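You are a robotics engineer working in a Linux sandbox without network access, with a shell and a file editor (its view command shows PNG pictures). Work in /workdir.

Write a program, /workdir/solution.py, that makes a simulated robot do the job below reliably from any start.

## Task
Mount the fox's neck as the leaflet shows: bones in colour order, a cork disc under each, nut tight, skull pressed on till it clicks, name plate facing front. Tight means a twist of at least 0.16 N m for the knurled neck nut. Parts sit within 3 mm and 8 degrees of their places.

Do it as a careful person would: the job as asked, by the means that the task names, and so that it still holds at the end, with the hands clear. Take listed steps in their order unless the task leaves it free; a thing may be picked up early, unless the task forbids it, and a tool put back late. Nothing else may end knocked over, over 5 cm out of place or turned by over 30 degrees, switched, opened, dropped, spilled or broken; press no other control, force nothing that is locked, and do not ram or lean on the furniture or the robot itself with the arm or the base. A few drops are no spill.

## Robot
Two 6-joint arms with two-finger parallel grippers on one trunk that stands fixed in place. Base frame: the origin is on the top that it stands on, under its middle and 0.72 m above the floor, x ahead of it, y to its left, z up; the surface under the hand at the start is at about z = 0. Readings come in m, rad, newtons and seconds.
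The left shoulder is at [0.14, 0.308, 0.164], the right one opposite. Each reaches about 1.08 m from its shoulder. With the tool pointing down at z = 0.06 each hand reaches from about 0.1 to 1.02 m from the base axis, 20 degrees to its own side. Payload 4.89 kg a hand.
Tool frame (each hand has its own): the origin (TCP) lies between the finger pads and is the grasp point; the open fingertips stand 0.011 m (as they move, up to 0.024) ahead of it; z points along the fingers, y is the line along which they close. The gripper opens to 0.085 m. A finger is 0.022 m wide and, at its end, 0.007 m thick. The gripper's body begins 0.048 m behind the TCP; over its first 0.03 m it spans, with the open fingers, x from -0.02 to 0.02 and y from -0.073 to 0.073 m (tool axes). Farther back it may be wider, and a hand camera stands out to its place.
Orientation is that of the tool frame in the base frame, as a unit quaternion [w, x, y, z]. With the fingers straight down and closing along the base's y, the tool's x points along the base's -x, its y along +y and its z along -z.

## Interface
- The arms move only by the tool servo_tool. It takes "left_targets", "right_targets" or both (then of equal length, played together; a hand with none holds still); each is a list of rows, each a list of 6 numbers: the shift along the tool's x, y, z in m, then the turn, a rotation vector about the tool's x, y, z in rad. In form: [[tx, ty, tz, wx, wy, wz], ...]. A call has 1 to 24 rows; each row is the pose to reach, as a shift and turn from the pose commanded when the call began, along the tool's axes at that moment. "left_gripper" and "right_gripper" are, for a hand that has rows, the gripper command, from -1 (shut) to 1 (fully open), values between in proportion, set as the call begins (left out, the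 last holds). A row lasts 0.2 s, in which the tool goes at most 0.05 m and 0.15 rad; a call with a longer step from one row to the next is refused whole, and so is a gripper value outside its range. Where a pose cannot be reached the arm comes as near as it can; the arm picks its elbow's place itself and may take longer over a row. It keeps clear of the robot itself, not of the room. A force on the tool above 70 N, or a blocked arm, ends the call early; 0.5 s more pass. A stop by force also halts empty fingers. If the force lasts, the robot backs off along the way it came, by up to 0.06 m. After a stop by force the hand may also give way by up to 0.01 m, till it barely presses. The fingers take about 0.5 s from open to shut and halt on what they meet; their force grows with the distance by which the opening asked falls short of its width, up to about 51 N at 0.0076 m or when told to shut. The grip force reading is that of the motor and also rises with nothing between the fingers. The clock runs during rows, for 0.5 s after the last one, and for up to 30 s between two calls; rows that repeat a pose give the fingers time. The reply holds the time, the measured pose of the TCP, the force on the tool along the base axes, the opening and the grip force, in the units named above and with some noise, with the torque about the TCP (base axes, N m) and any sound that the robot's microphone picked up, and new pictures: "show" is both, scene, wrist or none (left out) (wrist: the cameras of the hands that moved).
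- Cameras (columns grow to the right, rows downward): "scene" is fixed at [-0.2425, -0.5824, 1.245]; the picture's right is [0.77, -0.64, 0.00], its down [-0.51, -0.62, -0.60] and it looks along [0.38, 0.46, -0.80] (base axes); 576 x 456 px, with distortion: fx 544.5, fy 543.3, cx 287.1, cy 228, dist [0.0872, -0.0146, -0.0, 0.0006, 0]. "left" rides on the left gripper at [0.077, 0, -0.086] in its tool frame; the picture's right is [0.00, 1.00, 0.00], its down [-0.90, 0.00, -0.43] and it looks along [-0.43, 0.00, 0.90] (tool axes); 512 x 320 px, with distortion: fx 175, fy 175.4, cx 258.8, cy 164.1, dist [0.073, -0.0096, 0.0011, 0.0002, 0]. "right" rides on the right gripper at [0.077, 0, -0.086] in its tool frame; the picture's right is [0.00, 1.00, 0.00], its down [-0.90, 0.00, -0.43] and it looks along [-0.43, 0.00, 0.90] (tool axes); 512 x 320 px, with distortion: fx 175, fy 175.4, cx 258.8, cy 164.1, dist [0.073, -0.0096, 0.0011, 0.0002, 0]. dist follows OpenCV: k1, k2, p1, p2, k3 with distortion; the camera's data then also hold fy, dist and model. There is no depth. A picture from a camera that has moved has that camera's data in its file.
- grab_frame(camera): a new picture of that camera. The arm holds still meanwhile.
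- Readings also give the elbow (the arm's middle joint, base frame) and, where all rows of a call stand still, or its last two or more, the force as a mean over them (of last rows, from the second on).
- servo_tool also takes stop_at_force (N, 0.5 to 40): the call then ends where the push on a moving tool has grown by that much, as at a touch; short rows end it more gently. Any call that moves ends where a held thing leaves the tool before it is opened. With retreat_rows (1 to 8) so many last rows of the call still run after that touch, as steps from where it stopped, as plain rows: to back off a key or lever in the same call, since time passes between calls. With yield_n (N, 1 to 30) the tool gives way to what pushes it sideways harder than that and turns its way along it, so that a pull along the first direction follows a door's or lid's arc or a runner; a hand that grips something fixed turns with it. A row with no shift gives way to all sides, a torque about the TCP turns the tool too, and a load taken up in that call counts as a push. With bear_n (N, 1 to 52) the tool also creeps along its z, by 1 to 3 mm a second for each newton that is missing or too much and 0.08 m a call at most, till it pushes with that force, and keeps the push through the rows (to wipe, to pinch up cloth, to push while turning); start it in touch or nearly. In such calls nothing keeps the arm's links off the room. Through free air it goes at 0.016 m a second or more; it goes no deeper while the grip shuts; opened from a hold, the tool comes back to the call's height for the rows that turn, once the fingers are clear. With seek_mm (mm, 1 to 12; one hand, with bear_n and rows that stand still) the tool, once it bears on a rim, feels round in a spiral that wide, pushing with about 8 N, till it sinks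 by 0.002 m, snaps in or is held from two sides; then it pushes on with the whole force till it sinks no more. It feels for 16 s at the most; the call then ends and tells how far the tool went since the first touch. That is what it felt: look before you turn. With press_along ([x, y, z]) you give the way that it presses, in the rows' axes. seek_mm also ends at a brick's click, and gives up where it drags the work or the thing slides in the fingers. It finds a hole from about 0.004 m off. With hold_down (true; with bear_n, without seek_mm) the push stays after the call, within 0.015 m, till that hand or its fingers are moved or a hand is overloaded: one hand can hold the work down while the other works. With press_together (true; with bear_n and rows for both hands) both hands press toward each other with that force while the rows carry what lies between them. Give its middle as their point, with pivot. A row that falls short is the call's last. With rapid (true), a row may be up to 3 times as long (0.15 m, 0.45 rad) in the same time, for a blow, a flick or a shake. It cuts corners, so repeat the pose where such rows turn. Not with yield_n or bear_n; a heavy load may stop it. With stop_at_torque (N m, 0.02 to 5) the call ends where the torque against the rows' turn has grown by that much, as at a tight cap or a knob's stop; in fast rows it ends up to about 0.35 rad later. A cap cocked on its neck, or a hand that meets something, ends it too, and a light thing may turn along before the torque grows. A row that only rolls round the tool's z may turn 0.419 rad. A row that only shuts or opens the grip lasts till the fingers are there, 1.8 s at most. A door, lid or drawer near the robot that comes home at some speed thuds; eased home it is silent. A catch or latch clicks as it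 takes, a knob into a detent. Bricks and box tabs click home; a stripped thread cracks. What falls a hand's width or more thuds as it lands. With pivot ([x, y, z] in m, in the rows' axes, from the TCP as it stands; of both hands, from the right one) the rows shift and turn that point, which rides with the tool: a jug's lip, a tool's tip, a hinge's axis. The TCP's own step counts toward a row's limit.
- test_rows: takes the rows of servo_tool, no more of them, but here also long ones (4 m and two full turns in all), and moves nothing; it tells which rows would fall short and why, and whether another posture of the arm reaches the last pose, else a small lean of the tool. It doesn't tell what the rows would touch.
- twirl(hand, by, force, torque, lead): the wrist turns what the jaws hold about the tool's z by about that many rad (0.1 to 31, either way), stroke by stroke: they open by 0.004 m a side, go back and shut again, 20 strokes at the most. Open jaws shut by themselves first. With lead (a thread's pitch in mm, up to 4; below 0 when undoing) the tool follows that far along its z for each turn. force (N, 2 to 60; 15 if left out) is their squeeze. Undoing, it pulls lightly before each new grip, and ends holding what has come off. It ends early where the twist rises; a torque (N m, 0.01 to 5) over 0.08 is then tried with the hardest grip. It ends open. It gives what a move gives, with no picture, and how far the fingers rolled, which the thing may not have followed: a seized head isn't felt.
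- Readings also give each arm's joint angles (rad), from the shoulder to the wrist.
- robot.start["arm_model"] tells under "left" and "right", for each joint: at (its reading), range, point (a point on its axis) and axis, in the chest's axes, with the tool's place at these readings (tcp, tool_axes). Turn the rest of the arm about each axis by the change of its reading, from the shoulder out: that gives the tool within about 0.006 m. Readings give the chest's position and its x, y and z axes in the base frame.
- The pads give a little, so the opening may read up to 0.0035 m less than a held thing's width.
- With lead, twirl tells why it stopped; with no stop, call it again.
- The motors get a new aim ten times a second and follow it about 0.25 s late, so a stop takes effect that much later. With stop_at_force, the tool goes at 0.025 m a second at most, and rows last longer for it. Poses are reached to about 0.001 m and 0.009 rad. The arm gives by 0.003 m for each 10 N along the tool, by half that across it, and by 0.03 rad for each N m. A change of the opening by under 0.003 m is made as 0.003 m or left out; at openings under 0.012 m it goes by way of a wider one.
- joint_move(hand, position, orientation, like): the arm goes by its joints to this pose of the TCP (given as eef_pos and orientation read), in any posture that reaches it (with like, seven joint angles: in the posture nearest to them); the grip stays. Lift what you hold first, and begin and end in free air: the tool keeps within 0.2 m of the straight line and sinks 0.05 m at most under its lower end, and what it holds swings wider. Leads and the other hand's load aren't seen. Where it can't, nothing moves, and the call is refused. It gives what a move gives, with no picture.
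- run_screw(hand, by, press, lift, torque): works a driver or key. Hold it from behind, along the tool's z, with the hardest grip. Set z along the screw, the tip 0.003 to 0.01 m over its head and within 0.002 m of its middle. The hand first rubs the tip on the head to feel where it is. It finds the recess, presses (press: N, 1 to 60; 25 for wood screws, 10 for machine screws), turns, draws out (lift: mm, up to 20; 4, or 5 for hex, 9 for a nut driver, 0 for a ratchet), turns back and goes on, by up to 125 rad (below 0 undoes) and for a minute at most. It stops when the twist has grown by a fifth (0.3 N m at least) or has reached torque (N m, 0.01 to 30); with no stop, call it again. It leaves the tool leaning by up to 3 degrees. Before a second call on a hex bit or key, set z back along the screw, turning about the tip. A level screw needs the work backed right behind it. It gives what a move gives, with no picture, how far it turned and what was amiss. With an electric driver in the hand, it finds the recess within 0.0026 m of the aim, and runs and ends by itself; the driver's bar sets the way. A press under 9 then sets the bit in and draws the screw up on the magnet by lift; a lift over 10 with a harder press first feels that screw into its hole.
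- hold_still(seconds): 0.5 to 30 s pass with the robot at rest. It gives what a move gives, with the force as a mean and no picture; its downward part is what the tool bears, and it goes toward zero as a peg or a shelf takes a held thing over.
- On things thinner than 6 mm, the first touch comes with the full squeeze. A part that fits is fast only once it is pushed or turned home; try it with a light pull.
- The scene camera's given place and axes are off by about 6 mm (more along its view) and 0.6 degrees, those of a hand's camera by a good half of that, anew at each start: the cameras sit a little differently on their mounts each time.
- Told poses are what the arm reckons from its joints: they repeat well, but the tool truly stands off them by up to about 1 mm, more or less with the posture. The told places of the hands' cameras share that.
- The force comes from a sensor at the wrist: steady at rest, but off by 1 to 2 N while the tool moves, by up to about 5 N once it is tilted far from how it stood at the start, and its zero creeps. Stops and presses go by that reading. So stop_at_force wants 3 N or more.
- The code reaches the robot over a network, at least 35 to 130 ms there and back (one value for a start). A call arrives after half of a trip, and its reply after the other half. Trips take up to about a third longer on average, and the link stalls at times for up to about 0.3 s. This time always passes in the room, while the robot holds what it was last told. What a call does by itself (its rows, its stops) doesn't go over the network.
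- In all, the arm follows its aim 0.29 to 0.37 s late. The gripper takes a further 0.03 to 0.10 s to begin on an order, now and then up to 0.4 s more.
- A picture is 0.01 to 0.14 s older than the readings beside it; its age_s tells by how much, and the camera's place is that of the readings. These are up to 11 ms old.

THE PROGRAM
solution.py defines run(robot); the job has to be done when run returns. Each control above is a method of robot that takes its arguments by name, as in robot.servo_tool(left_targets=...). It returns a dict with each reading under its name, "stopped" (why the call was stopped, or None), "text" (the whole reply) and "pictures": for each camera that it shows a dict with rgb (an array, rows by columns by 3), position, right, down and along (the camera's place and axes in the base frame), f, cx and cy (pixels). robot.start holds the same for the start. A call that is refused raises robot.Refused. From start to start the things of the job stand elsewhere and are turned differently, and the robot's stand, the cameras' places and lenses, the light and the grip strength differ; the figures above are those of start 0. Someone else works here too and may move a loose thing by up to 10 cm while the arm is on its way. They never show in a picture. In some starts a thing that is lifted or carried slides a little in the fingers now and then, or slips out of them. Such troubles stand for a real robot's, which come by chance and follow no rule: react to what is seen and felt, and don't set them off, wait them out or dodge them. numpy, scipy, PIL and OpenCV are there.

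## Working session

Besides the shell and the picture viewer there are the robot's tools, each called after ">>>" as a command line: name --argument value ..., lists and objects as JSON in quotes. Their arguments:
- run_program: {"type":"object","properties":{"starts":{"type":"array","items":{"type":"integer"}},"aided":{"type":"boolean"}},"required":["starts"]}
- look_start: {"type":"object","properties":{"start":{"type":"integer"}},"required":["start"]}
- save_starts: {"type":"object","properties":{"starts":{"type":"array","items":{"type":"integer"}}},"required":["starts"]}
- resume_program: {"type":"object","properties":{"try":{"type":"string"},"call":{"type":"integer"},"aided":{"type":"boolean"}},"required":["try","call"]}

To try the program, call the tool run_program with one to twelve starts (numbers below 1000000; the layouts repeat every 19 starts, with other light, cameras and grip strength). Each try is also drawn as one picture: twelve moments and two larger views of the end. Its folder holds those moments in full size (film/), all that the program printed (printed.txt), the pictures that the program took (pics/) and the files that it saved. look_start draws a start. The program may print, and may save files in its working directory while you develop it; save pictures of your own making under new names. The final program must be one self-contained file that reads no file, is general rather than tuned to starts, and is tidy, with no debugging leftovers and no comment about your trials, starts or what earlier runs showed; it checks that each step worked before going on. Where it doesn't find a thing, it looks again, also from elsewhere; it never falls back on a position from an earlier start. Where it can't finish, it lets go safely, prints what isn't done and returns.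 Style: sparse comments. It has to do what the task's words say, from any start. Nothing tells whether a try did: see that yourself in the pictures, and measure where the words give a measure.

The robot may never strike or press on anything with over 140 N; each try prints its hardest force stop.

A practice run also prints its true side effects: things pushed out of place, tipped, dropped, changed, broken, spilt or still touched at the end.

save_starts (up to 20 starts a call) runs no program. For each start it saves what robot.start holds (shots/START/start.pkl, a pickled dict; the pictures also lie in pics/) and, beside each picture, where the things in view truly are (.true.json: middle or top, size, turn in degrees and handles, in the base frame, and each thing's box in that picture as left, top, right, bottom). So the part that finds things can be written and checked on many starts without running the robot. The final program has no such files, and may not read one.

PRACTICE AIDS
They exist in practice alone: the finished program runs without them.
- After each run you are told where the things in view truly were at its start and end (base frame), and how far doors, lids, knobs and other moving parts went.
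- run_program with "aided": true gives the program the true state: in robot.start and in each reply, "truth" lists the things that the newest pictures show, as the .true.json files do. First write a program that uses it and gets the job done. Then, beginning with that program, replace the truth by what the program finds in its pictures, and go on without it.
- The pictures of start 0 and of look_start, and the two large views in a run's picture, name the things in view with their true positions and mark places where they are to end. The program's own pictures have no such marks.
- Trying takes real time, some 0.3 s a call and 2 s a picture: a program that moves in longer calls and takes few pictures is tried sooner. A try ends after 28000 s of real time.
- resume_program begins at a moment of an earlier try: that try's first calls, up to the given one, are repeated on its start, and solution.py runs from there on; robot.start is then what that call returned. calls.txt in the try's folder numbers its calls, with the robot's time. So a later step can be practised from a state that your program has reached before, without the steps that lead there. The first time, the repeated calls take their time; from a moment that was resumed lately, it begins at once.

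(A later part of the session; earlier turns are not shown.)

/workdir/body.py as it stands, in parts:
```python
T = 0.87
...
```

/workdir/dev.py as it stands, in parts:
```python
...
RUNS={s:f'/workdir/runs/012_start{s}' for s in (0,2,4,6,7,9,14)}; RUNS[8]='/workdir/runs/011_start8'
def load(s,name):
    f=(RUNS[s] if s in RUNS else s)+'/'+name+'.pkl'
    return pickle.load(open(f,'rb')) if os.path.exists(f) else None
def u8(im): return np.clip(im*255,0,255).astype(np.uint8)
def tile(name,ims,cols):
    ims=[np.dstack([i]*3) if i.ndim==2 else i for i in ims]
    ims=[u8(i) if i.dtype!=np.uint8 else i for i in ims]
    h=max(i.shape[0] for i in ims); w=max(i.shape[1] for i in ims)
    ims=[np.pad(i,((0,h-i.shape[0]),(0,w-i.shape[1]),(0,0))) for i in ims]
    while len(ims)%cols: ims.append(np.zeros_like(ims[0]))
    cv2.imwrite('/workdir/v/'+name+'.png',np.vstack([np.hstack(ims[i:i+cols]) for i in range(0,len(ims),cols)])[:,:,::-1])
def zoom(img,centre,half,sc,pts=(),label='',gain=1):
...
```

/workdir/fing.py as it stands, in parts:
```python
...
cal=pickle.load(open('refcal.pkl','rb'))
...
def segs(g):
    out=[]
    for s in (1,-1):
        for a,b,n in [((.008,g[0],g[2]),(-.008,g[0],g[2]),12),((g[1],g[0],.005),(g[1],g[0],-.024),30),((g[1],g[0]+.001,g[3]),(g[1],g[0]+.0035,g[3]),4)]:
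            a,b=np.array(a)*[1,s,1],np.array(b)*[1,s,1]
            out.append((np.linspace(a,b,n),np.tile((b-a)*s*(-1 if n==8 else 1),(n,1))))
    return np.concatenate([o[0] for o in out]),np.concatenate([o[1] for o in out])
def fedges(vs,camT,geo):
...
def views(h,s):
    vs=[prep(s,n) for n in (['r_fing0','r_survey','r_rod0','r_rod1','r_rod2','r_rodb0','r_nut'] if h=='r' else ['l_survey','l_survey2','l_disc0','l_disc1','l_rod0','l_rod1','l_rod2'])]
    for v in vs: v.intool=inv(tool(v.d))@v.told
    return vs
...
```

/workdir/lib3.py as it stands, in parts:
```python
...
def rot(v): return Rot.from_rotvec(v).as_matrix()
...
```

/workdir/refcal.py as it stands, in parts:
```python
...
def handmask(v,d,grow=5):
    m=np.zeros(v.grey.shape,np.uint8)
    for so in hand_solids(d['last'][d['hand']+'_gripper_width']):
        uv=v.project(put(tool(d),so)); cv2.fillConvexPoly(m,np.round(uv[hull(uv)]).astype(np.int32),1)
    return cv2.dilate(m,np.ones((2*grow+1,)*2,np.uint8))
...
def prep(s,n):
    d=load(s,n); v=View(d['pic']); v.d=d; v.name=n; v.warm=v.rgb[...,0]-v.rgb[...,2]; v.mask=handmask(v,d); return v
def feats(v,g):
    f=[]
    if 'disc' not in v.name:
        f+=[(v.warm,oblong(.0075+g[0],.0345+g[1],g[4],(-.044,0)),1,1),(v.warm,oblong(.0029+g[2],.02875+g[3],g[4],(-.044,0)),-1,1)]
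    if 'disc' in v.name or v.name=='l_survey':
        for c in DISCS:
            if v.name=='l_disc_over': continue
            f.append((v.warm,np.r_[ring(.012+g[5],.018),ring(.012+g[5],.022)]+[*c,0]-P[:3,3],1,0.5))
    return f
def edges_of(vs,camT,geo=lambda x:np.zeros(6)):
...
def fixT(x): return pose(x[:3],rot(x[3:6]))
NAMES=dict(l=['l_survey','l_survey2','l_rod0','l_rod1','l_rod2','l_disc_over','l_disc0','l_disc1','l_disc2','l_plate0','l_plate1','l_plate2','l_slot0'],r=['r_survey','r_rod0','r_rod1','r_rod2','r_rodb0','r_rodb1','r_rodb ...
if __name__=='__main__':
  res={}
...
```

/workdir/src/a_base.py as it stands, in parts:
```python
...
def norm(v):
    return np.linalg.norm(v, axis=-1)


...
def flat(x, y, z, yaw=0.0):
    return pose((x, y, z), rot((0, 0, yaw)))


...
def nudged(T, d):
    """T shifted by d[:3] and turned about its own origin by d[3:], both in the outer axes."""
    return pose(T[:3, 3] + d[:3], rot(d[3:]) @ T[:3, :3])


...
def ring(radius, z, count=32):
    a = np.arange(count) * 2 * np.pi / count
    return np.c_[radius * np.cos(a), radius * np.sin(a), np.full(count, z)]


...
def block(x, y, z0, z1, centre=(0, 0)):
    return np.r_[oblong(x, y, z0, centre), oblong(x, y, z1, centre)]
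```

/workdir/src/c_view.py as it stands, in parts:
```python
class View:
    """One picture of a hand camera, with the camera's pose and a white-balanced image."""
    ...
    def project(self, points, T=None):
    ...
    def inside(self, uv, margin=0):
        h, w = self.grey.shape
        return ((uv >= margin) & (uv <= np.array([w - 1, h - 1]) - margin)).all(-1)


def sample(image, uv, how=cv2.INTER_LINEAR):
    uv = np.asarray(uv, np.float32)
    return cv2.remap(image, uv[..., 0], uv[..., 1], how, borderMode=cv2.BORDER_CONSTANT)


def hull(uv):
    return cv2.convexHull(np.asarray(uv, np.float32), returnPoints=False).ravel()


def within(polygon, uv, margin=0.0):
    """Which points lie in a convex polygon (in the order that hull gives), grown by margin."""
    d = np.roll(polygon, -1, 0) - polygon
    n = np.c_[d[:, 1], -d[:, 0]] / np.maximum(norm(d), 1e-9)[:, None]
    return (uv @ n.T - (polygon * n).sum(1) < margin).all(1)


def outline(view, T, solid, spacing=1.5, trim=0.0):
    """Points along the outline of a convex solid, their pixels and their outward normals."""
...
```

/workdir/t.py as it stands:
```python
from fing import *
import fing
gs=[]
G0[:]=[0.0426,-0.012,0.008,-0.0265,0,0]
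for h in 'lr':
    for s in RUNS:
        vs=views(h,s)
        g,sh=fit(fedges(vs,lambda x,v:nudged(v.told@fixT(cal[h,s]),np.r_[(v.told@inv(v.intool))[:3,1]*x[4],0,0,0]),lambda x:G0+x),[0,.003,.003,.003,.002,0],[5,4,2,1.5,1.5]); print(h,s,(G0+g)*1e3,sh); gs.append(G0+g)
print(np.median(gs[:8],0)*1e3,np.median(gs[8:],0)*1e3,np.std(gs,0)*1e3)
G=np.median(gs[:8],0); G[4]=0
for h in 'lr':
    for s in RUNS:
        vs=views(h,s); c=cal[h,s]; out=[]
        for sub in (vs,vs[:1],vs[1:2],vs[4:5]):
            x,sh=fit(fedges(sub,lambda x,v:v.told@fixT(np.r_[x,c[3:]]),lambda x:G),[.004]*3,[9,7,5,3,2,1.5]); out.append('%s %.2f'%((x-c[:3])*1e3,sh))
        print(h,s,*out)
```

View /workdir/v/a.png

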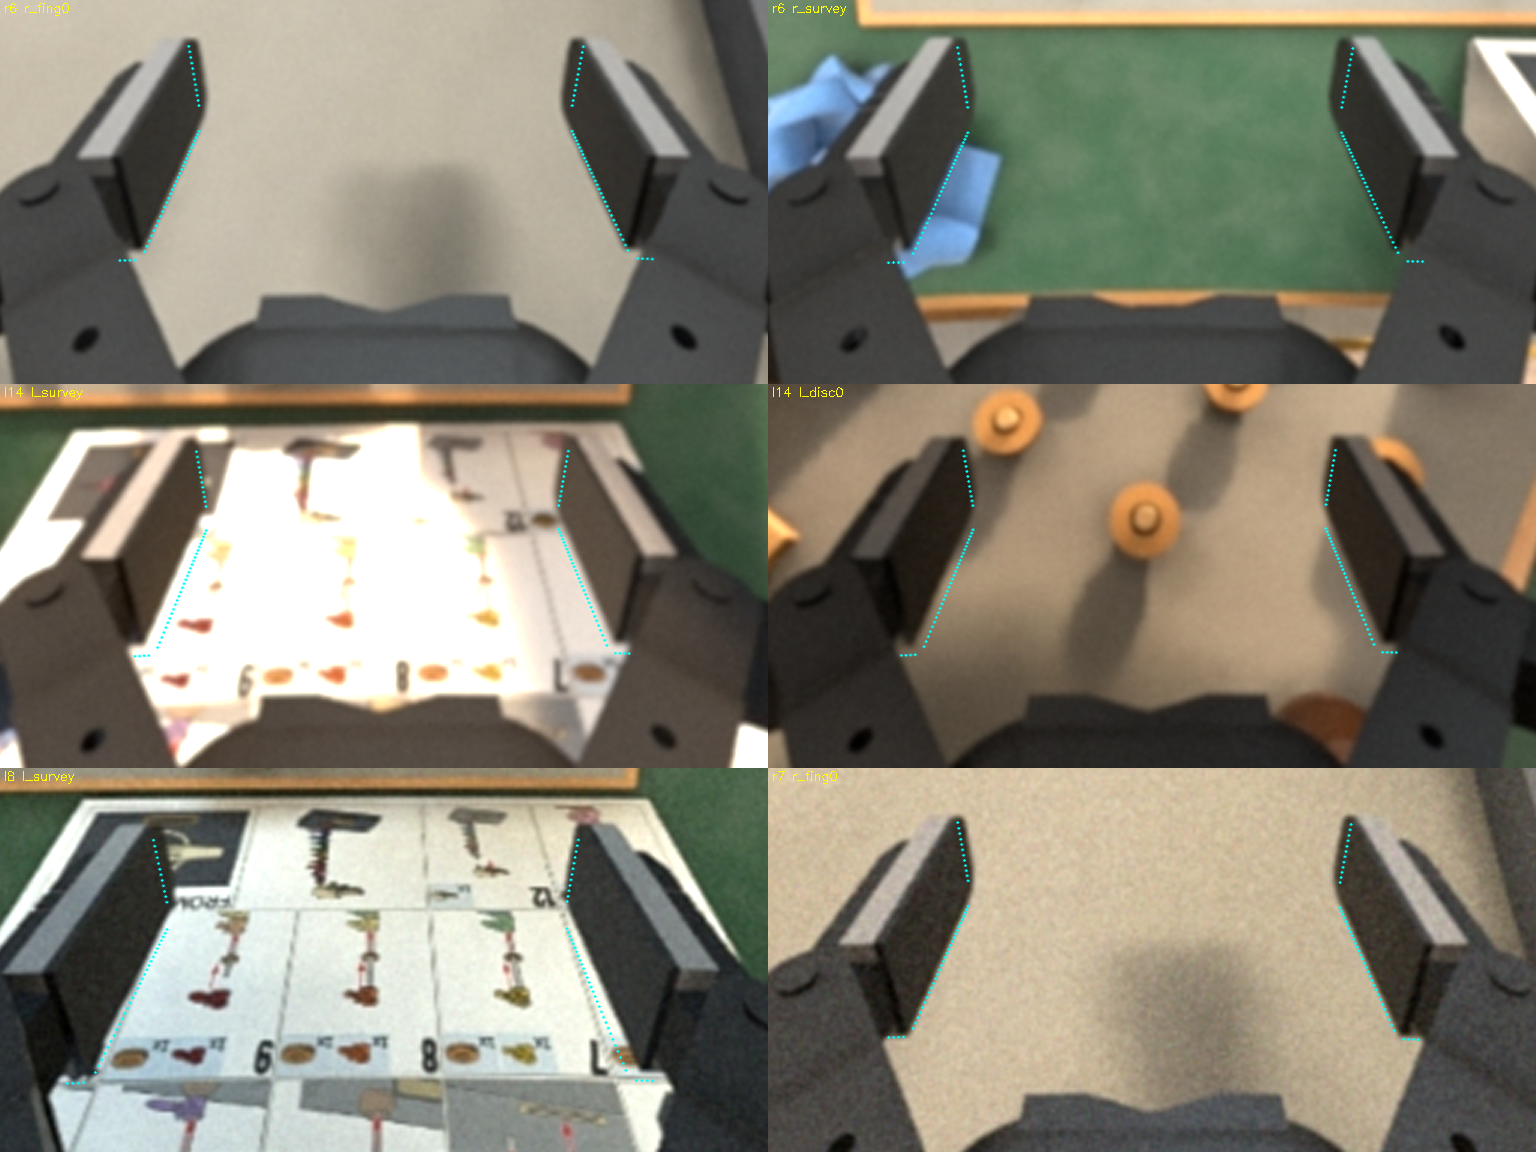

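```bash
cd /workdir && sed -i 's/(b-a)\*s\*(-1 if n==8 else 1)/-(b-a)*s/' fing.py && python3 t.py
```

```text
l 0 [ 42.6  -10.13  10.9  -26.13   0.54   0.  ] 0.8633540372670807
l 2 [ 42.6  -10.38  11.15 -25.7    0.12   0.  ] 0.8059006211180124
l 4 [ 42.6   -9.63  10.04 -26.56  -0.22   0.  ] 0.8307453416149069
l 6 [ 42.6   -9.76   9.69 -27.44  -0.59   0.  ] 0.8773291925465838
l 7 [ 42.6  -10.17  10.58 -26.51  -0.15   0.  ] 0.8773291925465838
l 9 [ 42.6   -9.74  10.56 -26.65  -0.26   0.  ] 0.7608695652173914
l 14 [ 42.6   -9.4   10.25 -26.27   0.23   0.  ] 0.796583850931677
l 8 [ 42.6  -10.59  10.91 -26.01  -0.3    0.  ] 0.7996894409937888
r 0 [ 42.6  -12.43  11.21 -26.13  -0.1    0.  ] 0.937888198757764
r 2 [ 42.6  -12.    10.67 -26.19   0.22   0.  ] 0.7795031055900621
r 4 [ 42.6   -9.35   9.16 -27.94  -0.95   0.  ] 0.9099378881987578
r 6 [ 42.6  -13.37  12.99 -24.05   0.58   0.  ] 0.8540372670807453
r 7 [ 42.6  -12.47  11.06 -25.78   0.01   0.  ] 0.8416149068322981
r 9 [ 42.6  -13.77  12.27 -25.     0.31   0.  ] 0.7251552795031055
r 14 [ 42.6  -13.45  11.83 -25.44  -0.08   0.  ] 0.7670807453416149
r 8 [ 42.6  -11.77  11.44 -25.66   0.41   0.  ] 0.8773291925465838
[ 42.6   -9.95  10.57 -26.39  -0.18   0.  ] [ 42.6  -12.45  11.32 -25.72   0.11   0.  ] [0.   1.52 0.92 0.87 0.4  0.  ]
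l 0 [ 0.53  0.02 -0.4 ] 0.87 [ 0.6  -0.25  0.04] 0.88 [0.78 0.41 0.13] 0.50 [ 0.4   0.14 -0.38] 0.90
l 2 [ 0.13 -0.06 -0.82] 0.81 [ 0.01 -0.02 -0.65] 0.91 [0.23 0.33 0.03] 0.48 [ 0.38  0.12 -0.41] 0.46
l 4 [-0.22  0.17  0.47] 0.84 [-0.37 -0.42  0.43] 0.93 [-0.39  0.23  0.09] 0.49 [-0.33  0.34  0.23] 0.91
l 6 [-0.59 -0.22  0.89] 0.87 [-0.59  0.06  0.79] 0.95 [-0.4  -0.09  0.71] 0.51 [-0.42 -0.51  1.03] 0.89
l 7 [-0.14 -0.22 -0.03] 0.88 [-0.03 -0.28  0.1 ] 0.89 [0.21 0.65 1.05] 0.51 [-0.28 -0.31 -0.08] 0.92
l 9 [-0.25  0.14  0.29] 0.75 [-0.03  0.07  0.35] 0.86 [0.45 1.05 1.86] 0.49 [0.49 1.12 2.34] 0.49
l 14 [0.27 0.6  0.4 ] 0.80 [0.46 0.78 0.89] 0.85 [2.14 2.21 7.02] 0.43 [1.48 1.9  3.75] 0.45
l 8 [-0.3  -0.4  -0.69] 0.81 [-0.61 -0.09 -0.32] 0.86 [-0.3  -0.39 -0.98] 0.48 [-0.33 -0.66 -0.79] 0.90
r 0 [-0.09 -2.09 -1.48] 0.94 [ 0.08 -2.27 -1.59] 1.00 [-0.18 -2.04 -1.49] 0.97 [ 0.1  -2.15 -1.51] 0.97
r 2 [ 0.22 -1.77 -1.13] 0.79 [ 0.4  -1.87 -1.27] 1.00 [-0.02 -1.82 -1.01] 0.89 [ 0.19 -1.88 -1.1 ] 0.68
r 4 [-0.95 -0.06  1.57] 0.91 [-0.96 -0.09  1.55] 1.00 [-0.95  0.06  1.04] 0.89 [-0.92 -0.14  1.92] 0.91
r 6 [ 0.62 -2.07 -3.95] 0.91 [ 0.36 -2.   -3.94] 0.98 [ 0.59 -1.85 -4.4 ] 0.87 [ 0.45 -2.16 -3.88] 0.90
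r 7 [ 0.02 -2.   -1.66] 0.87 [-0.03 -2.04 -1.46] 1.00 [-0.37 -2.32 -1.4 ] 0.86 [ 0.21 -2.05 -1.76] 0.97
r 9 [ 0.32 -2.7  -3.25] 0.74 [ 0.29 -2.92 -2.87] 0.98 [ 0.33 -2.72 -2.96] 0.91 [ 0.39 -3.1  -3.07] 0.51
r 14 [-0.08 -2.62 -2.75] 0.79 [-0.02 -2.57 -2.74] 1.00 [-0.01 -2.64 -2.84] 0.99 [-0.35 -2.49 -2.65] 0.59
r 8 [ 0.42 -1.32 -1.57] 0.88 [ 0.27 -1.17 -1.34] 1.00 [ 0.53 -1.09 -1.56] 0.96 [ 0.68 -1.15 -1.34] 0.99
```

```bash
cd /workdir && cat > t.py <<'E'
from fing import *
import refcal
G=np.array([0.0426,-0.0102,0.0107,-0.0263,0,0])
def both(*es): return lambda x:[e for f in es for e in f(x)]
res={}; gs=[]
for h in 'lr':
    for s in RUNS:
        vs=[prep(s,n) for n in NAMES[h] if n!='l_disc_over']; fv=views(h,s)
        for v in fv: v.w=4
        cam=lambda x,i,v:v.told@fixT(x)
        e=both(edges_of(vs,cam,lambda x:x[6:12]),lambda x:[(a,b,c,d*3,f) for a,b,c,d,f in fedges(fv,lambda x,v:v.told@fixT(x),lambda x:G)(x)])
        x0,_=fit(fedges(fv,lambda x,v:v.told@fixT(np.r_[x,cal[h,s][3:]]),lambda x:G),[.004]*3,[9,7,5,3,2,1.5])
        x,sh=fit(e,[.004]*3+[.006]*3+[.001]*6,[3,3,2,1.5,1.5],np.r_[x0,cal[h,s][3:],np.zeros(6)])
        print(h,s,x[:3]*1e3,np.degrees(x[3:6]),x[6:]*1e3,'%.2f'%sh); res[h,s]=x[:6]; gs.append(x[6:])
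print(np.median(gs[:8],0)*1e3,np.median(gs[8:],0)*1e3)
pickle.dump(res,open('refcal2.pkl','wb'))
ims=[]
for s in (0,6,14):
  for n in ('l_rod0','l_rod1','r_rod0','r_rod1'):
    v=prep(s,n); v.T=v.told@fixT(res[n[0],s]); Q=flat(.3,.08,0)
    ims.append(zoom(v.rgb,v.project([.3,.08,.21]),64,3,[outline(v,Q,block(.0035,.0035,.15,.2145),4)[1],outline(v,Q,np.r_[ring(.00285,.22),ring(.00285,.242)],3)[1]],f'{s} {n}',1.5))
tile('a',ims,4)
E
python3 t.py
```

```text
l 0 [ 3.83 -4.11 -1.55] [-0.03  0.09 -0.66] [0. 0. 0. 0. 0. 0.] 0.88
l 2 [-1.77 -0.5  -1.33] [-0.25  0.16  0.26] [0. 0. 0. 0. 0. 0.] 0.84
l 4 [-0.12 -0.62  0.24] [-0.28  0.08  0.29] [0. 0. 0. 0. 0. 0.] 0.88
l 6 [-0.88  0.33  1.92] [-0.43  0.31  0.19] [0. 0. 0. 0. 0. 0.] 0.87
l 7 [-2.76 -0.65 -1.77] [-0.2  -0.03 -0.17] [0. 0. 0. 0. 0. 0.] 0.90
l 9 [-1.28 -2.18 -3.45] [-0.    0.19 -0.08] [0. 0. 0. 0. 0. 0.] 0.87
l 14 [-0.28 -1.71 -7.1 ] [-0.08  0.51 -0.01] [0. 0. 0. 0. 0. 0.] 0.87
l 8 [ 2.77 -0.66  7.22] [-0.12  0.21  0.03] [0. 0. 0. 0. 0. 0.] 0.88
r 0 [ 0.16 -2.06 -2.67] [-0.34  0.19 -0.03] [0. 0. 0. 0. 0. 0.] 0.83
r 2 [ 2.51 -0.25  2.88] [-0.42 -0.02  0.07] [0. 0. 0. 0. 0. 0.] 0.75
r 4 [-2.39 -2.75  1.04] [0.2  0.19 0.16] [0. 0. 0. 0. 0. 0.] 0.78
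r 6 [-0.58  1.79 -4.91] [-0.22  0.29 -0.02] [0. 0. 0. 0. 0. 0.] 0.75
r 7 [ 0.   -0.55 -3.19] [-0.41 -0.12 -0.19] [0. 0. 0. 0. 0. 0.] 0.79
r 9 [-2.8 -1.1 -5.9] [-0.45  0.02  0.08] [0. 0. 0. 0. 0. 0.] 0.73
r 14 [-2.9  -2.59  4.43] [-0.32  0.28 -0.15] [0. 0. 0. 0. 0. 0.] 0.73
r 8 [ 1.27 -1.21  1.26] [-0.27  0.01  0.3 ] [0. 0. 0. 0. 0. 0.] 0.82
[0. 0. 0. 0. 0. 0.] [0. 0. 0. 0. 0. 0.]
```

View /workdir/v/a.png

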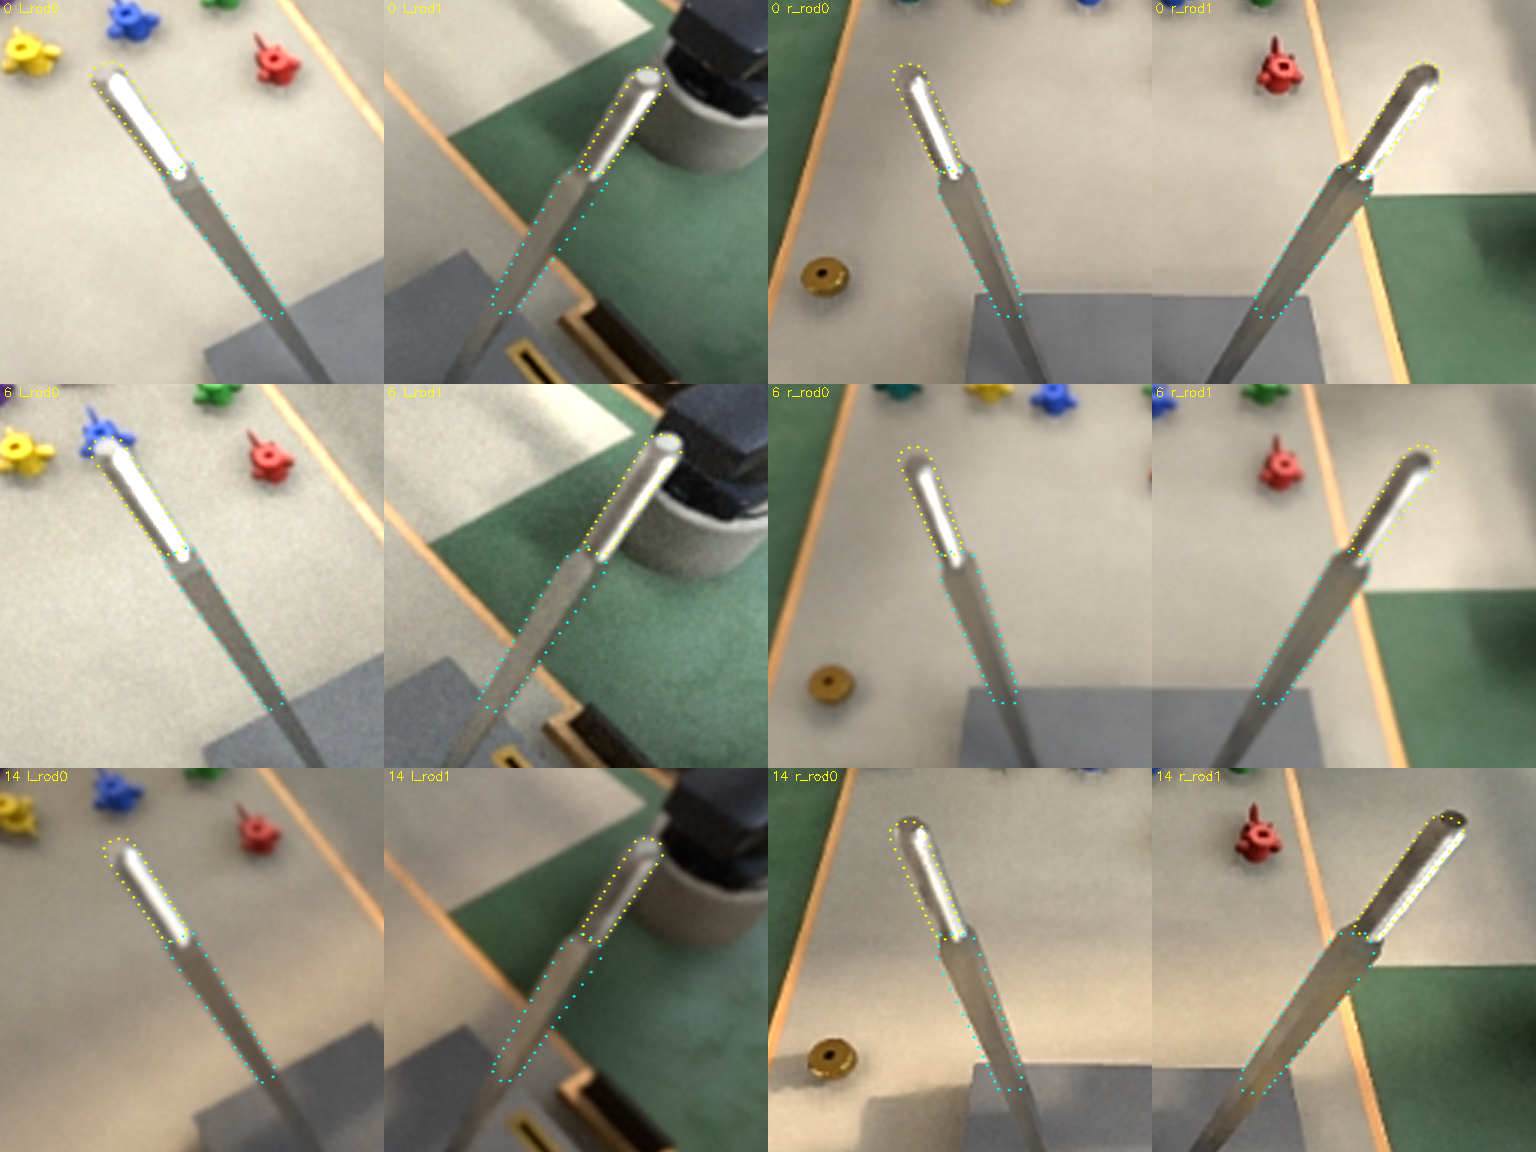

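```bash
cd /workdir && cat > t.py <<'E'
from refcal import *
cal=pickle.load(open('refcal2.pkl','rb'))
B = dict(purple=(0.367, -0.379), blue=(0.291, -0.29), teal=(0.443, -0.29), green=(0.215, -0.29), yellow=(0.367, -0.29), orange=(0.215, -0.378), red=(0.215, -0.19), pink=(0.291, -0.38))
ims=[]
for n,b in B.items():
    d=load('/workdir/runs/003_start0','top_'+n); v=View(d['pic'] if 'pic' in d else d,fixT(cal['r',0]))
    print(n,v.T[:3,3]-[*b,0])
    res=0.0001*1.0; a=np.arange(-.016,.060,res); c=np.arange(-.03,.03,res)
    P=np.stack([b[0]+c[:,None]+0*a,b[1]-a+0*c[:,None],0.0175+0*a+0*c[:,None]],-1)
    im=u8(sample(v.rgb,v.project(P),cv2.INTER_CUBIC)*1.4)
    for i in range(-15,60,5):
        for j in range(-25,30,5): cv2.circle(im,(int((i+16)*10),int((j+30)*10)),2 if i%10==0 and j%10==0 else 1,(255,255,255) if i and j else (255,255,0),-1)
    ims.append(im)
tile('a',ims,2)
E
python3 t.py
```

```text
purple [-0.02 -0.02  0.1 ]
blue [-0.1   0.06  0.1 ]
teal [-0.02 -0.01  0.1 ]
green [-0.02  0.06  0.1 ]
yellow [-0.02 -0.01  0.1 ]
orange [-0.02  0.15  0.1 ]
red [-0.02 -0.02  0.1 ]
pink [-0.1   0.15  0.1 ]
```

View /workdir/v/a.png

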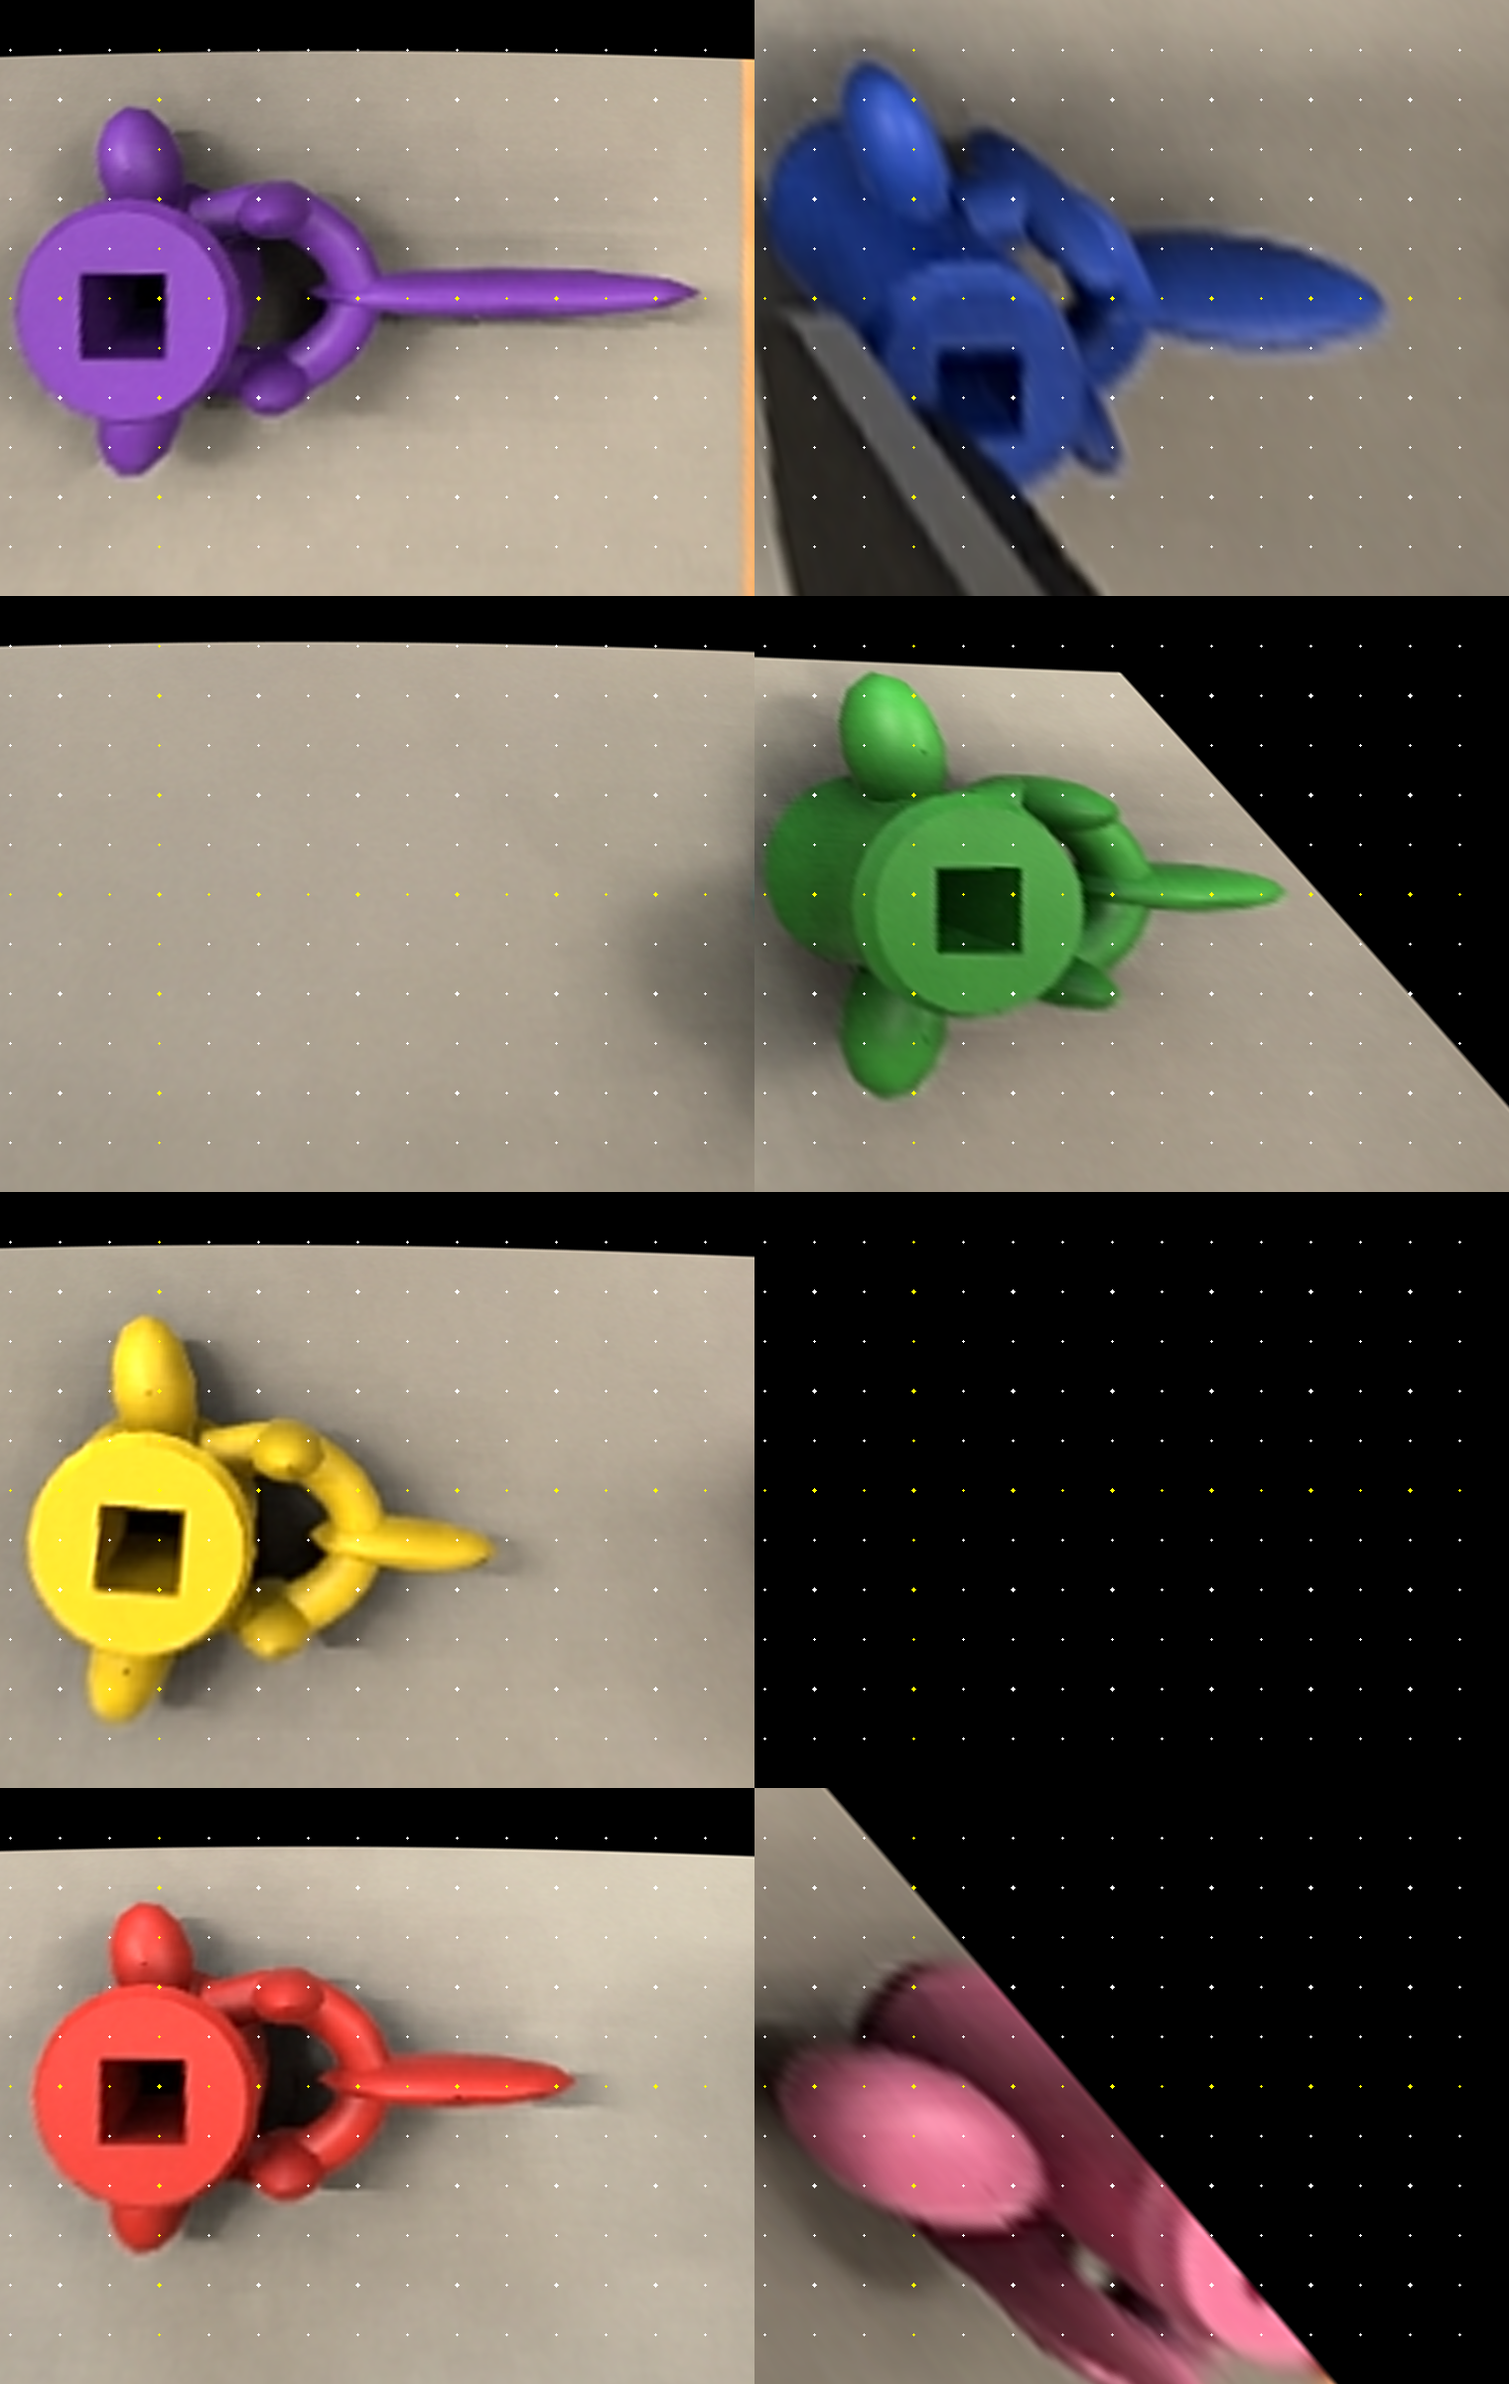

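```bash
cd /workdir && cat > t.py <<'E'
from refcal import *
cal=pickle.load(open('refcal2.pkl','rb'))
E1=np.array([2,-1,-1])/6**.5; E2=np.array([0,1,-1])/2**.5
def hs(px):
    px=np.array(px).reshape(-1,3); a,b,m=px@E1,px@E2,px.mean(1); return np.degrees(np.arctan2(np.median(b/m),np.median(a/m))),np.median(np.hypot(a,b)/m),np.median(m)
L=dict(purple=66,blue=57,teal=51,green=47,yellow=45,orange=43,red=52,pink=36)
tab={}
for s in RUNS:
  for n in ['l_survey2','r_survey','l_survey','r_blue','r_nut','l_disc0']:
    d=load(s,n); v=View(d['pic'],fixT(cal[n[0],s]))
    if 'survey' in n:
        g=np.stack(np.meshgrid(np.arange(.19,.47,.005),np.arange(-.43,.43,.005),[.009]),-1).reshape(1,-1,3); uv=v.project(g); px=sample(v.rgb,uv)[v.inside(uv)]
        bal=np.median(px/px.mean(1)[:,None],0); bm=np.median(px.mean(1)); tab.setdefault('bal',[]).append((*bal,bm))
        if n[0]=='l': bl=bal
        else: br=bal
    v=View(d['pic'],fixT(cal[n[0],s]),1/(bl if n[0]=='l' else br)); hm=handmask(v,d,0)
    def add(k,P):
        uv=v.project(P)[None]
        if v.inside(uv).all() and sample(hm,uv,0).mean()<.3: tab.setdefault(k,[]).append(hs(sample(v.rgb,uv)))
    add('slot',np.r_[np.linspace([.241,.08,.033],[.241,.14,.033],9),np.linspace([.251,.08,.033],[.251,.14,.033],9)]); add('slate',ring(.01,.033)+[.3,.16,0]); add('holder',np.linspace([.199,.08,.026],[.199,.14,.026],9))
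    add('mat',ring(.02,0)+[.55,-.1,0]); add('rim',np.linspace([.487,-.2,.012],[.487,0,.012],9)); add('cloth',ring(.03,.03)+[.6,-.43,0]); add('disc',ring(.009,.022)+[.28,.335,0]); add('disc',ring(.009,.022)+[.34,.275,0])
    for t in d['truth']:
        c=np.array(t['centre']); k=t['name'].split()[0]; y=np.radians(t['yaw'])
        if k in L: add(k,ring(.0075,.026)+[*(c[:2]-(L[k]/2-10.5)*MM*np.array([np.cos(y),np.sin(y)])),0])
        if 'collar' in t['name']: add('collar',ring(.012,.025)+[*c[:2],0])
        if 'nut' in t['name']: add('nut',ring(.008,.022)+[*c[:2],0])
    if s!=7: add('skull',ring(.012,.052)+[.43,.15,0])
for k,x in tab.items():
    x=np.array(x); print(k,len(x),*[np.percentile(x[:,i],[0,10,50,90,100]) for i in range(x.shape[1])])
E
python3 t.py
```

```text
Traceback (most recent call last):
  File "/workdir/t.py", line 23, in <module>
    c=np.array(t['centre']); k=t['name'].split()[0]; y=np.radians(t['yaw'])
                                                                  ~^^^^^^^
KeyError: 'yaw'
```

```bash
cd /workdir && sed -i "s/np.radians(t\['yaw'\])/np.radians(t.get('yaw',0))/" t.py && python3 t.py
```

```text
bal 24 [1.05 1.05 1.09 1.14 1.15] [1.01 1.01 1.02 1.04 1.06] [0.83 0.83 0.88 0.92 0.93] [0.32 0.33 0.38 0.5  0.54]
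slot 40 [34.34 39.31 41.19 43.75 52.25] [0.24 0.33 0.39 0.43 0.45] [0.1  0.12 0.33 0.51 0.61]
slate 40 [-141.82 -139.5  -137.75 -136.43 -135.29] [0.12 0.14 0.15 0.17 0.18] [0.21 0.23 0.27 0.34 0.38]
holder 40 [27.05 30.16 32.94 35.73 36.96] [0.29 0.33 0.47 0.73 0.99] [0.05 0.08 0.14 0.23 0.35]
rim 24 [28.7  30.82 31.56 33.39 34.47] [0.31 0.31 0.36 0.38 0.39] [0.32 0.35 0.42 0.51 0.6 ]
cloth 8 [-144.06 -143.43 -142.81 -142.29 -141.84] [0.49 0.5  0.52 0.56 0.59] [0.19 0.2  0.23 0.31 0.34]
disc 64 [28.52 28.99 29.98 31.06 31.97] [0.33 0.36 0.39 0.47 0.5 ] [0.28 0.33 0.4  0.51 0.55]
collar 24 [17.04 18.52 21.65 22.89 23.11] [0.28 0.34 0.44 0.48 0.54] [0.15 0.18 0.22 0.29 0.35]
purple 24 [-99.1  -97.49 -95.31 -94.02 -92.84] [0.41 0.49 0.54 0.61 0.69] [0.19 0.27 0.34 0.45 0.5 ]
blue 24 [-140.63 -132.39 -131.79 -130.7  -130.46] [0.54 0.68 0.8  0.97 0.98] [0.26 0.3  0.36 0.48 0.52]
teal 17 [-176.33 -176.05 -174.87 -173.82 -172.81] [0.57 0.61 0.64 0.7  0.85] [0.27 0.28 0.35 0.46 0.5 ]
green 16 [124.54 125.03 126.23 129.49 130.12] [0.36 0.4  0.48 0.51 0.54] [0.26 0.29 0.35 0.44 0.49]
yellow 16 [49.84 50.38 51.44 52.26 52.6 ] [0.55 0.55 0.63 0.67 0.7 ] [0.39 0.41 0.51 0.64 0.67]
orange 24 [19.49 20.61 21.26 22.57 22.98] [0.51 0.6  0.66 0.72 0.78] [0.32 0.36 0.47 0.55 0.58]
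red 18 [-2.83 -2.37 -1.21 -0.54 -0.48] [0.5  0.6  0.67 0.72 0.74] [0.26 0.31 0.35 0.43 0.47]
skull 28 [38.61 39.83 44.23 49.26 53.91] [0.05 0.06 0.08 0.12 0.13] [0.49 0.53 0.64 0.77 0.85]
mat 8 [139.85 141.91 147.62 152.34 155.82] [0.23 0.23 0.24 0.26 0.27] [0.17 0.18 0.24 0.27 0.29]
pink 5 [-34.9  -33.48 -30.61 -27.91 -26.55] [0.31 0.31 0.33 0.36 0.37] [0.49 0.51 0.54 0.61 0.62]
nut 1 [40.75 40.75 40.75 40.75 40.75] [0.63 0.63 0.63 0.63 0.63] [0.28 0.28 0.28 0.28 0.28]
```

```bash
cd /workdir && cat > geofit.py <<'E'
from refcal import *
cal=pickle.load(open('refcal2.pkl','rb'))
E1=np.array([2,-1,-1])/6**.5; E2=np.array([0,1,-1])/2**.5
BAL={}
for s in RUNS:
    for n in ['l_survey2','r_survey']:
        v=View(load(s,n)['pic']); g=np.stack(np.meshgrid(np.arange(.19,.47,.005),np.arange(-.43,.43,.005),[.009]),-1).reshape(1,-1,3); uv=v.project(g); px=sample(v.rgb,uv)[v.inside(uv)]
        BAL[n[0],s]=1/np.median(px/px.mean(1)[:,None],0)
def cview(s,n,run=None):
    d=load(run or s,n)
    if d is None: return None
    h=d['hand'][0]; v=View(d['pic'],fixT(cal[h,s]),BAL[h,s]); v.d=d; v.name=n; v.s=s; v.mask=handmask(v,d,1); return v
def chroma(v,hue):
    a=np.radians(hue); e=E1*np.cos(a)+E2*np.sin(a); o=-E1*np.sin(a)+E2*np.cos(a)
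    return np.maximum(v.rgb@e.astype(np.float32)-np.abs(v.rgb@o.astype(np.float32)),0)
BALL=np.concatenate([ring(np.cos(a),np.sin(a),16) for a in np.radians(np.arange(-75,76,25))]+[[[0,0,1],[0,0,-1]]])
def egg(c,r,turn=(0,0,0)): return (BALL*r)@rot(turn).T+c
HUE=dict(purple=-95,blue=-132,teal=-175,green=126,yellow=51,orange=21,red=-1,pink=-30)
L=dict(purple=(66,38),blue=(57,42),teal=(51,44),green=(47,44),yellow=(45,42),orange=(43,40),red=(52,36),pink=(36,56))
NM='R wx wy wz wrx wry wrz wsw stip sz sry srz sslope kx ky kz krx kry krz ax ay ar apex'.split()
def g0(n): return np.array([10.5,-1,L[n][1]/2,0,4.6 if n!='pink' else 7,9 if n!='pink' else 12,3.5,0.1,L[n][0]-10.5,0,2.3,5,0,12,8.5,3,3.5,3,4,12,8.3,2.7,20])
def bone(g):
    R,wx,wy,wz,wrx,wry,wrz,wsw,stip,sz,sry,srz,ssl,kx,ky,kz,krx,kry,krz,ax,ay,ar,apex=g
    so=[np.r_[ring(R-.8,8.5),ring(R,7.4),ring(R,-7.4),ring(R-.8,-8.5)],egg(((stip+16)/2,0,sz),((stip-16)/2,sry,srz),(0,ssl*.1,0))]
    for s in (1,-1):
        so+=[egg((wx,s*(wy-wry),wz),(wrx,wry,wrz),(0,0,s*wsw*.1)),egg((kx,s*ky,kz),(krx,kry,krz))]
        path=[(4,s*8,0),(ax,s*ay,0),(17.3,s*5.2,0),(apex,0,0)]
        so+=[np.r_[egg(a,(ar,ar,ar)),egg(b,(ar,ar,ar))] for a,b in zip(path,path[1:])]
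    return [x*MM for x in so]
def bedges(v,im,T,make,x):
    sol=make(x); Tx=T(x); uvs=[v.project(put(Tx,so)) for so in sol]; hs=[hull(u) for u in uvs]; I=[];F=[];N=[];U=[]; base=0
    for i,(u,h) in enumerate(zip(uvs,hs)):
        st=u[np.roll(h,-1)]-u[h]; ends=np.r_[0,np.cumsum(norm(st))]; s=np.arange(.7,ends[-1],1.5); k=np.searchsorted(ends,s,'right')-1; f=(s-ends[k])/norm(st)[k]
        at=u[h][k]+st[k]*f[:,None]; ok=v.inside(at,4)
        for j in range(len(sol)):
            if j!=i: ok&=~within(uvs[j][hs[j]],at,1.0)
        if ok.any(): ok&=sample(v.mask,at[None],0)[0]==0
        I.append(np.c_[h[k],np.roll(h,-1)[k]][ok]+base); F.append(f[ok]); N.append((np.c_[st[k,1],-st[k,0]]/norm(st)[k,None])[ok]); base+=len(u)
    I,F,N=map(np.concatenate,(I,F,N))
    def proj(y):
        P=np.concatenate(make(y)); return v.project(put(T(y),P[I[:,0]]*(1-F[:,None])+P[I[:,1]]*F[:,None]))
    if len(I)<3: return im,[],[],1,proj
    return im,proj(x),N,1,proj
if __name__=='__main__':
  print(NM); ims=[]
  for n in HUE:
    obs=[]
    for s in RUNS:
        for m in ['r_'+k for k in HUE]:
            v=cview(s,m)
            for t in v.d['truth']:
                if t['name'].startswith(n):
                    y=np.radians(t['yaw']); c=np.array(t['centre'][:2])-(L[n][0]/2-10.5)*MM*np.array([np.cos(y),np.sin(y)]); T=flat(*c,.0175,y)
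                    uv=v.project(T[:3,3])
                    if v.inside(uv,25) and norm(v.T[:3,3]-T[:3,3])<.24 and v.mask[int(uv[1]),int(uv[0])]==0: obs.append([v,chroma(v,HUE[n]),T])
    obs=obs[::max(1,len(obs)//24)]
    G=g0(n); x=np.zeros(len(G))
    for it in range(3):
        so=bone(G+x)
        for o in obs:
            y,sh=fit(lambda y:[bedges(o[0],o[1],lambda y:nudged(o[2],np.r_[y[:2],0,0,0,y[2]]),lambda y:so,y)],[.003,.003,.1],[3,2,1.5]); o[2]=nudged(o[2],np.r_[y[:2],0,0,0,y[2]])
        cache={}
        def mk(y):
            k=y.tobytes()
            if k not in cache: cache[k]=bone(G+y)
            return cache[k]
        x,sh=fit(lambda y:[bedges(o[0],o[1],lambda y,o=o:o[2],mk,y) for o in obs],np.full(len(G),.7),[2,1.5],x)
    print(n,len(obs),np.round(G+x,1),'%.2f'%sh)
    for o in obs[::max(1,len(obs)//4)][:4]: ims.append(zoom(o[0].rgb,o[0].project(put(o[2],[.01,0,0])),32,6,[bedges(o[0],o[1],lambda y:o[2],mk,x)[1]],f'{o[0].s} {o[0].name}',1.4))
  tile('a',ims[:16],4); tile('b',ims[16:],4)
E
time python3 geofit.py
```

```text
['R', 'wx', 'wy', 'wz', 'wrx', 'wry', 'wrz', 'wsw', 'stip', 'sz', 'sry', 'srz', 'sslope', 'kx', 'ky', 'kz', 'krx', 'kry', 'krz', 'ax', 'ay', 'ar', 'apex']
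purple 32 [10.1 -1.2 18.6  0.1  4.2  8.9  3.7  0.4 55.6  0.6  2.   4.3  0.  12.2  8.3  3.   3.6  2.6  4.  12.   8.2  2.2 20.1] 0.87Traceback (most recent call last):
  File "/workdir/geofit.py", line 53, in <module>
    y=np.radians(t['yaw']); c=np.array(t['centre'][:2])-(L[n][0]/2-10.5)*MM*np.array([np.cos(y),np.sin(y)]); T=flat(*c,.0175,y)
                 ~^^^^^^^
KeyError: 'yaw'

real	0m3.036s
user	0m3.757s
sys	0m0.072s
```

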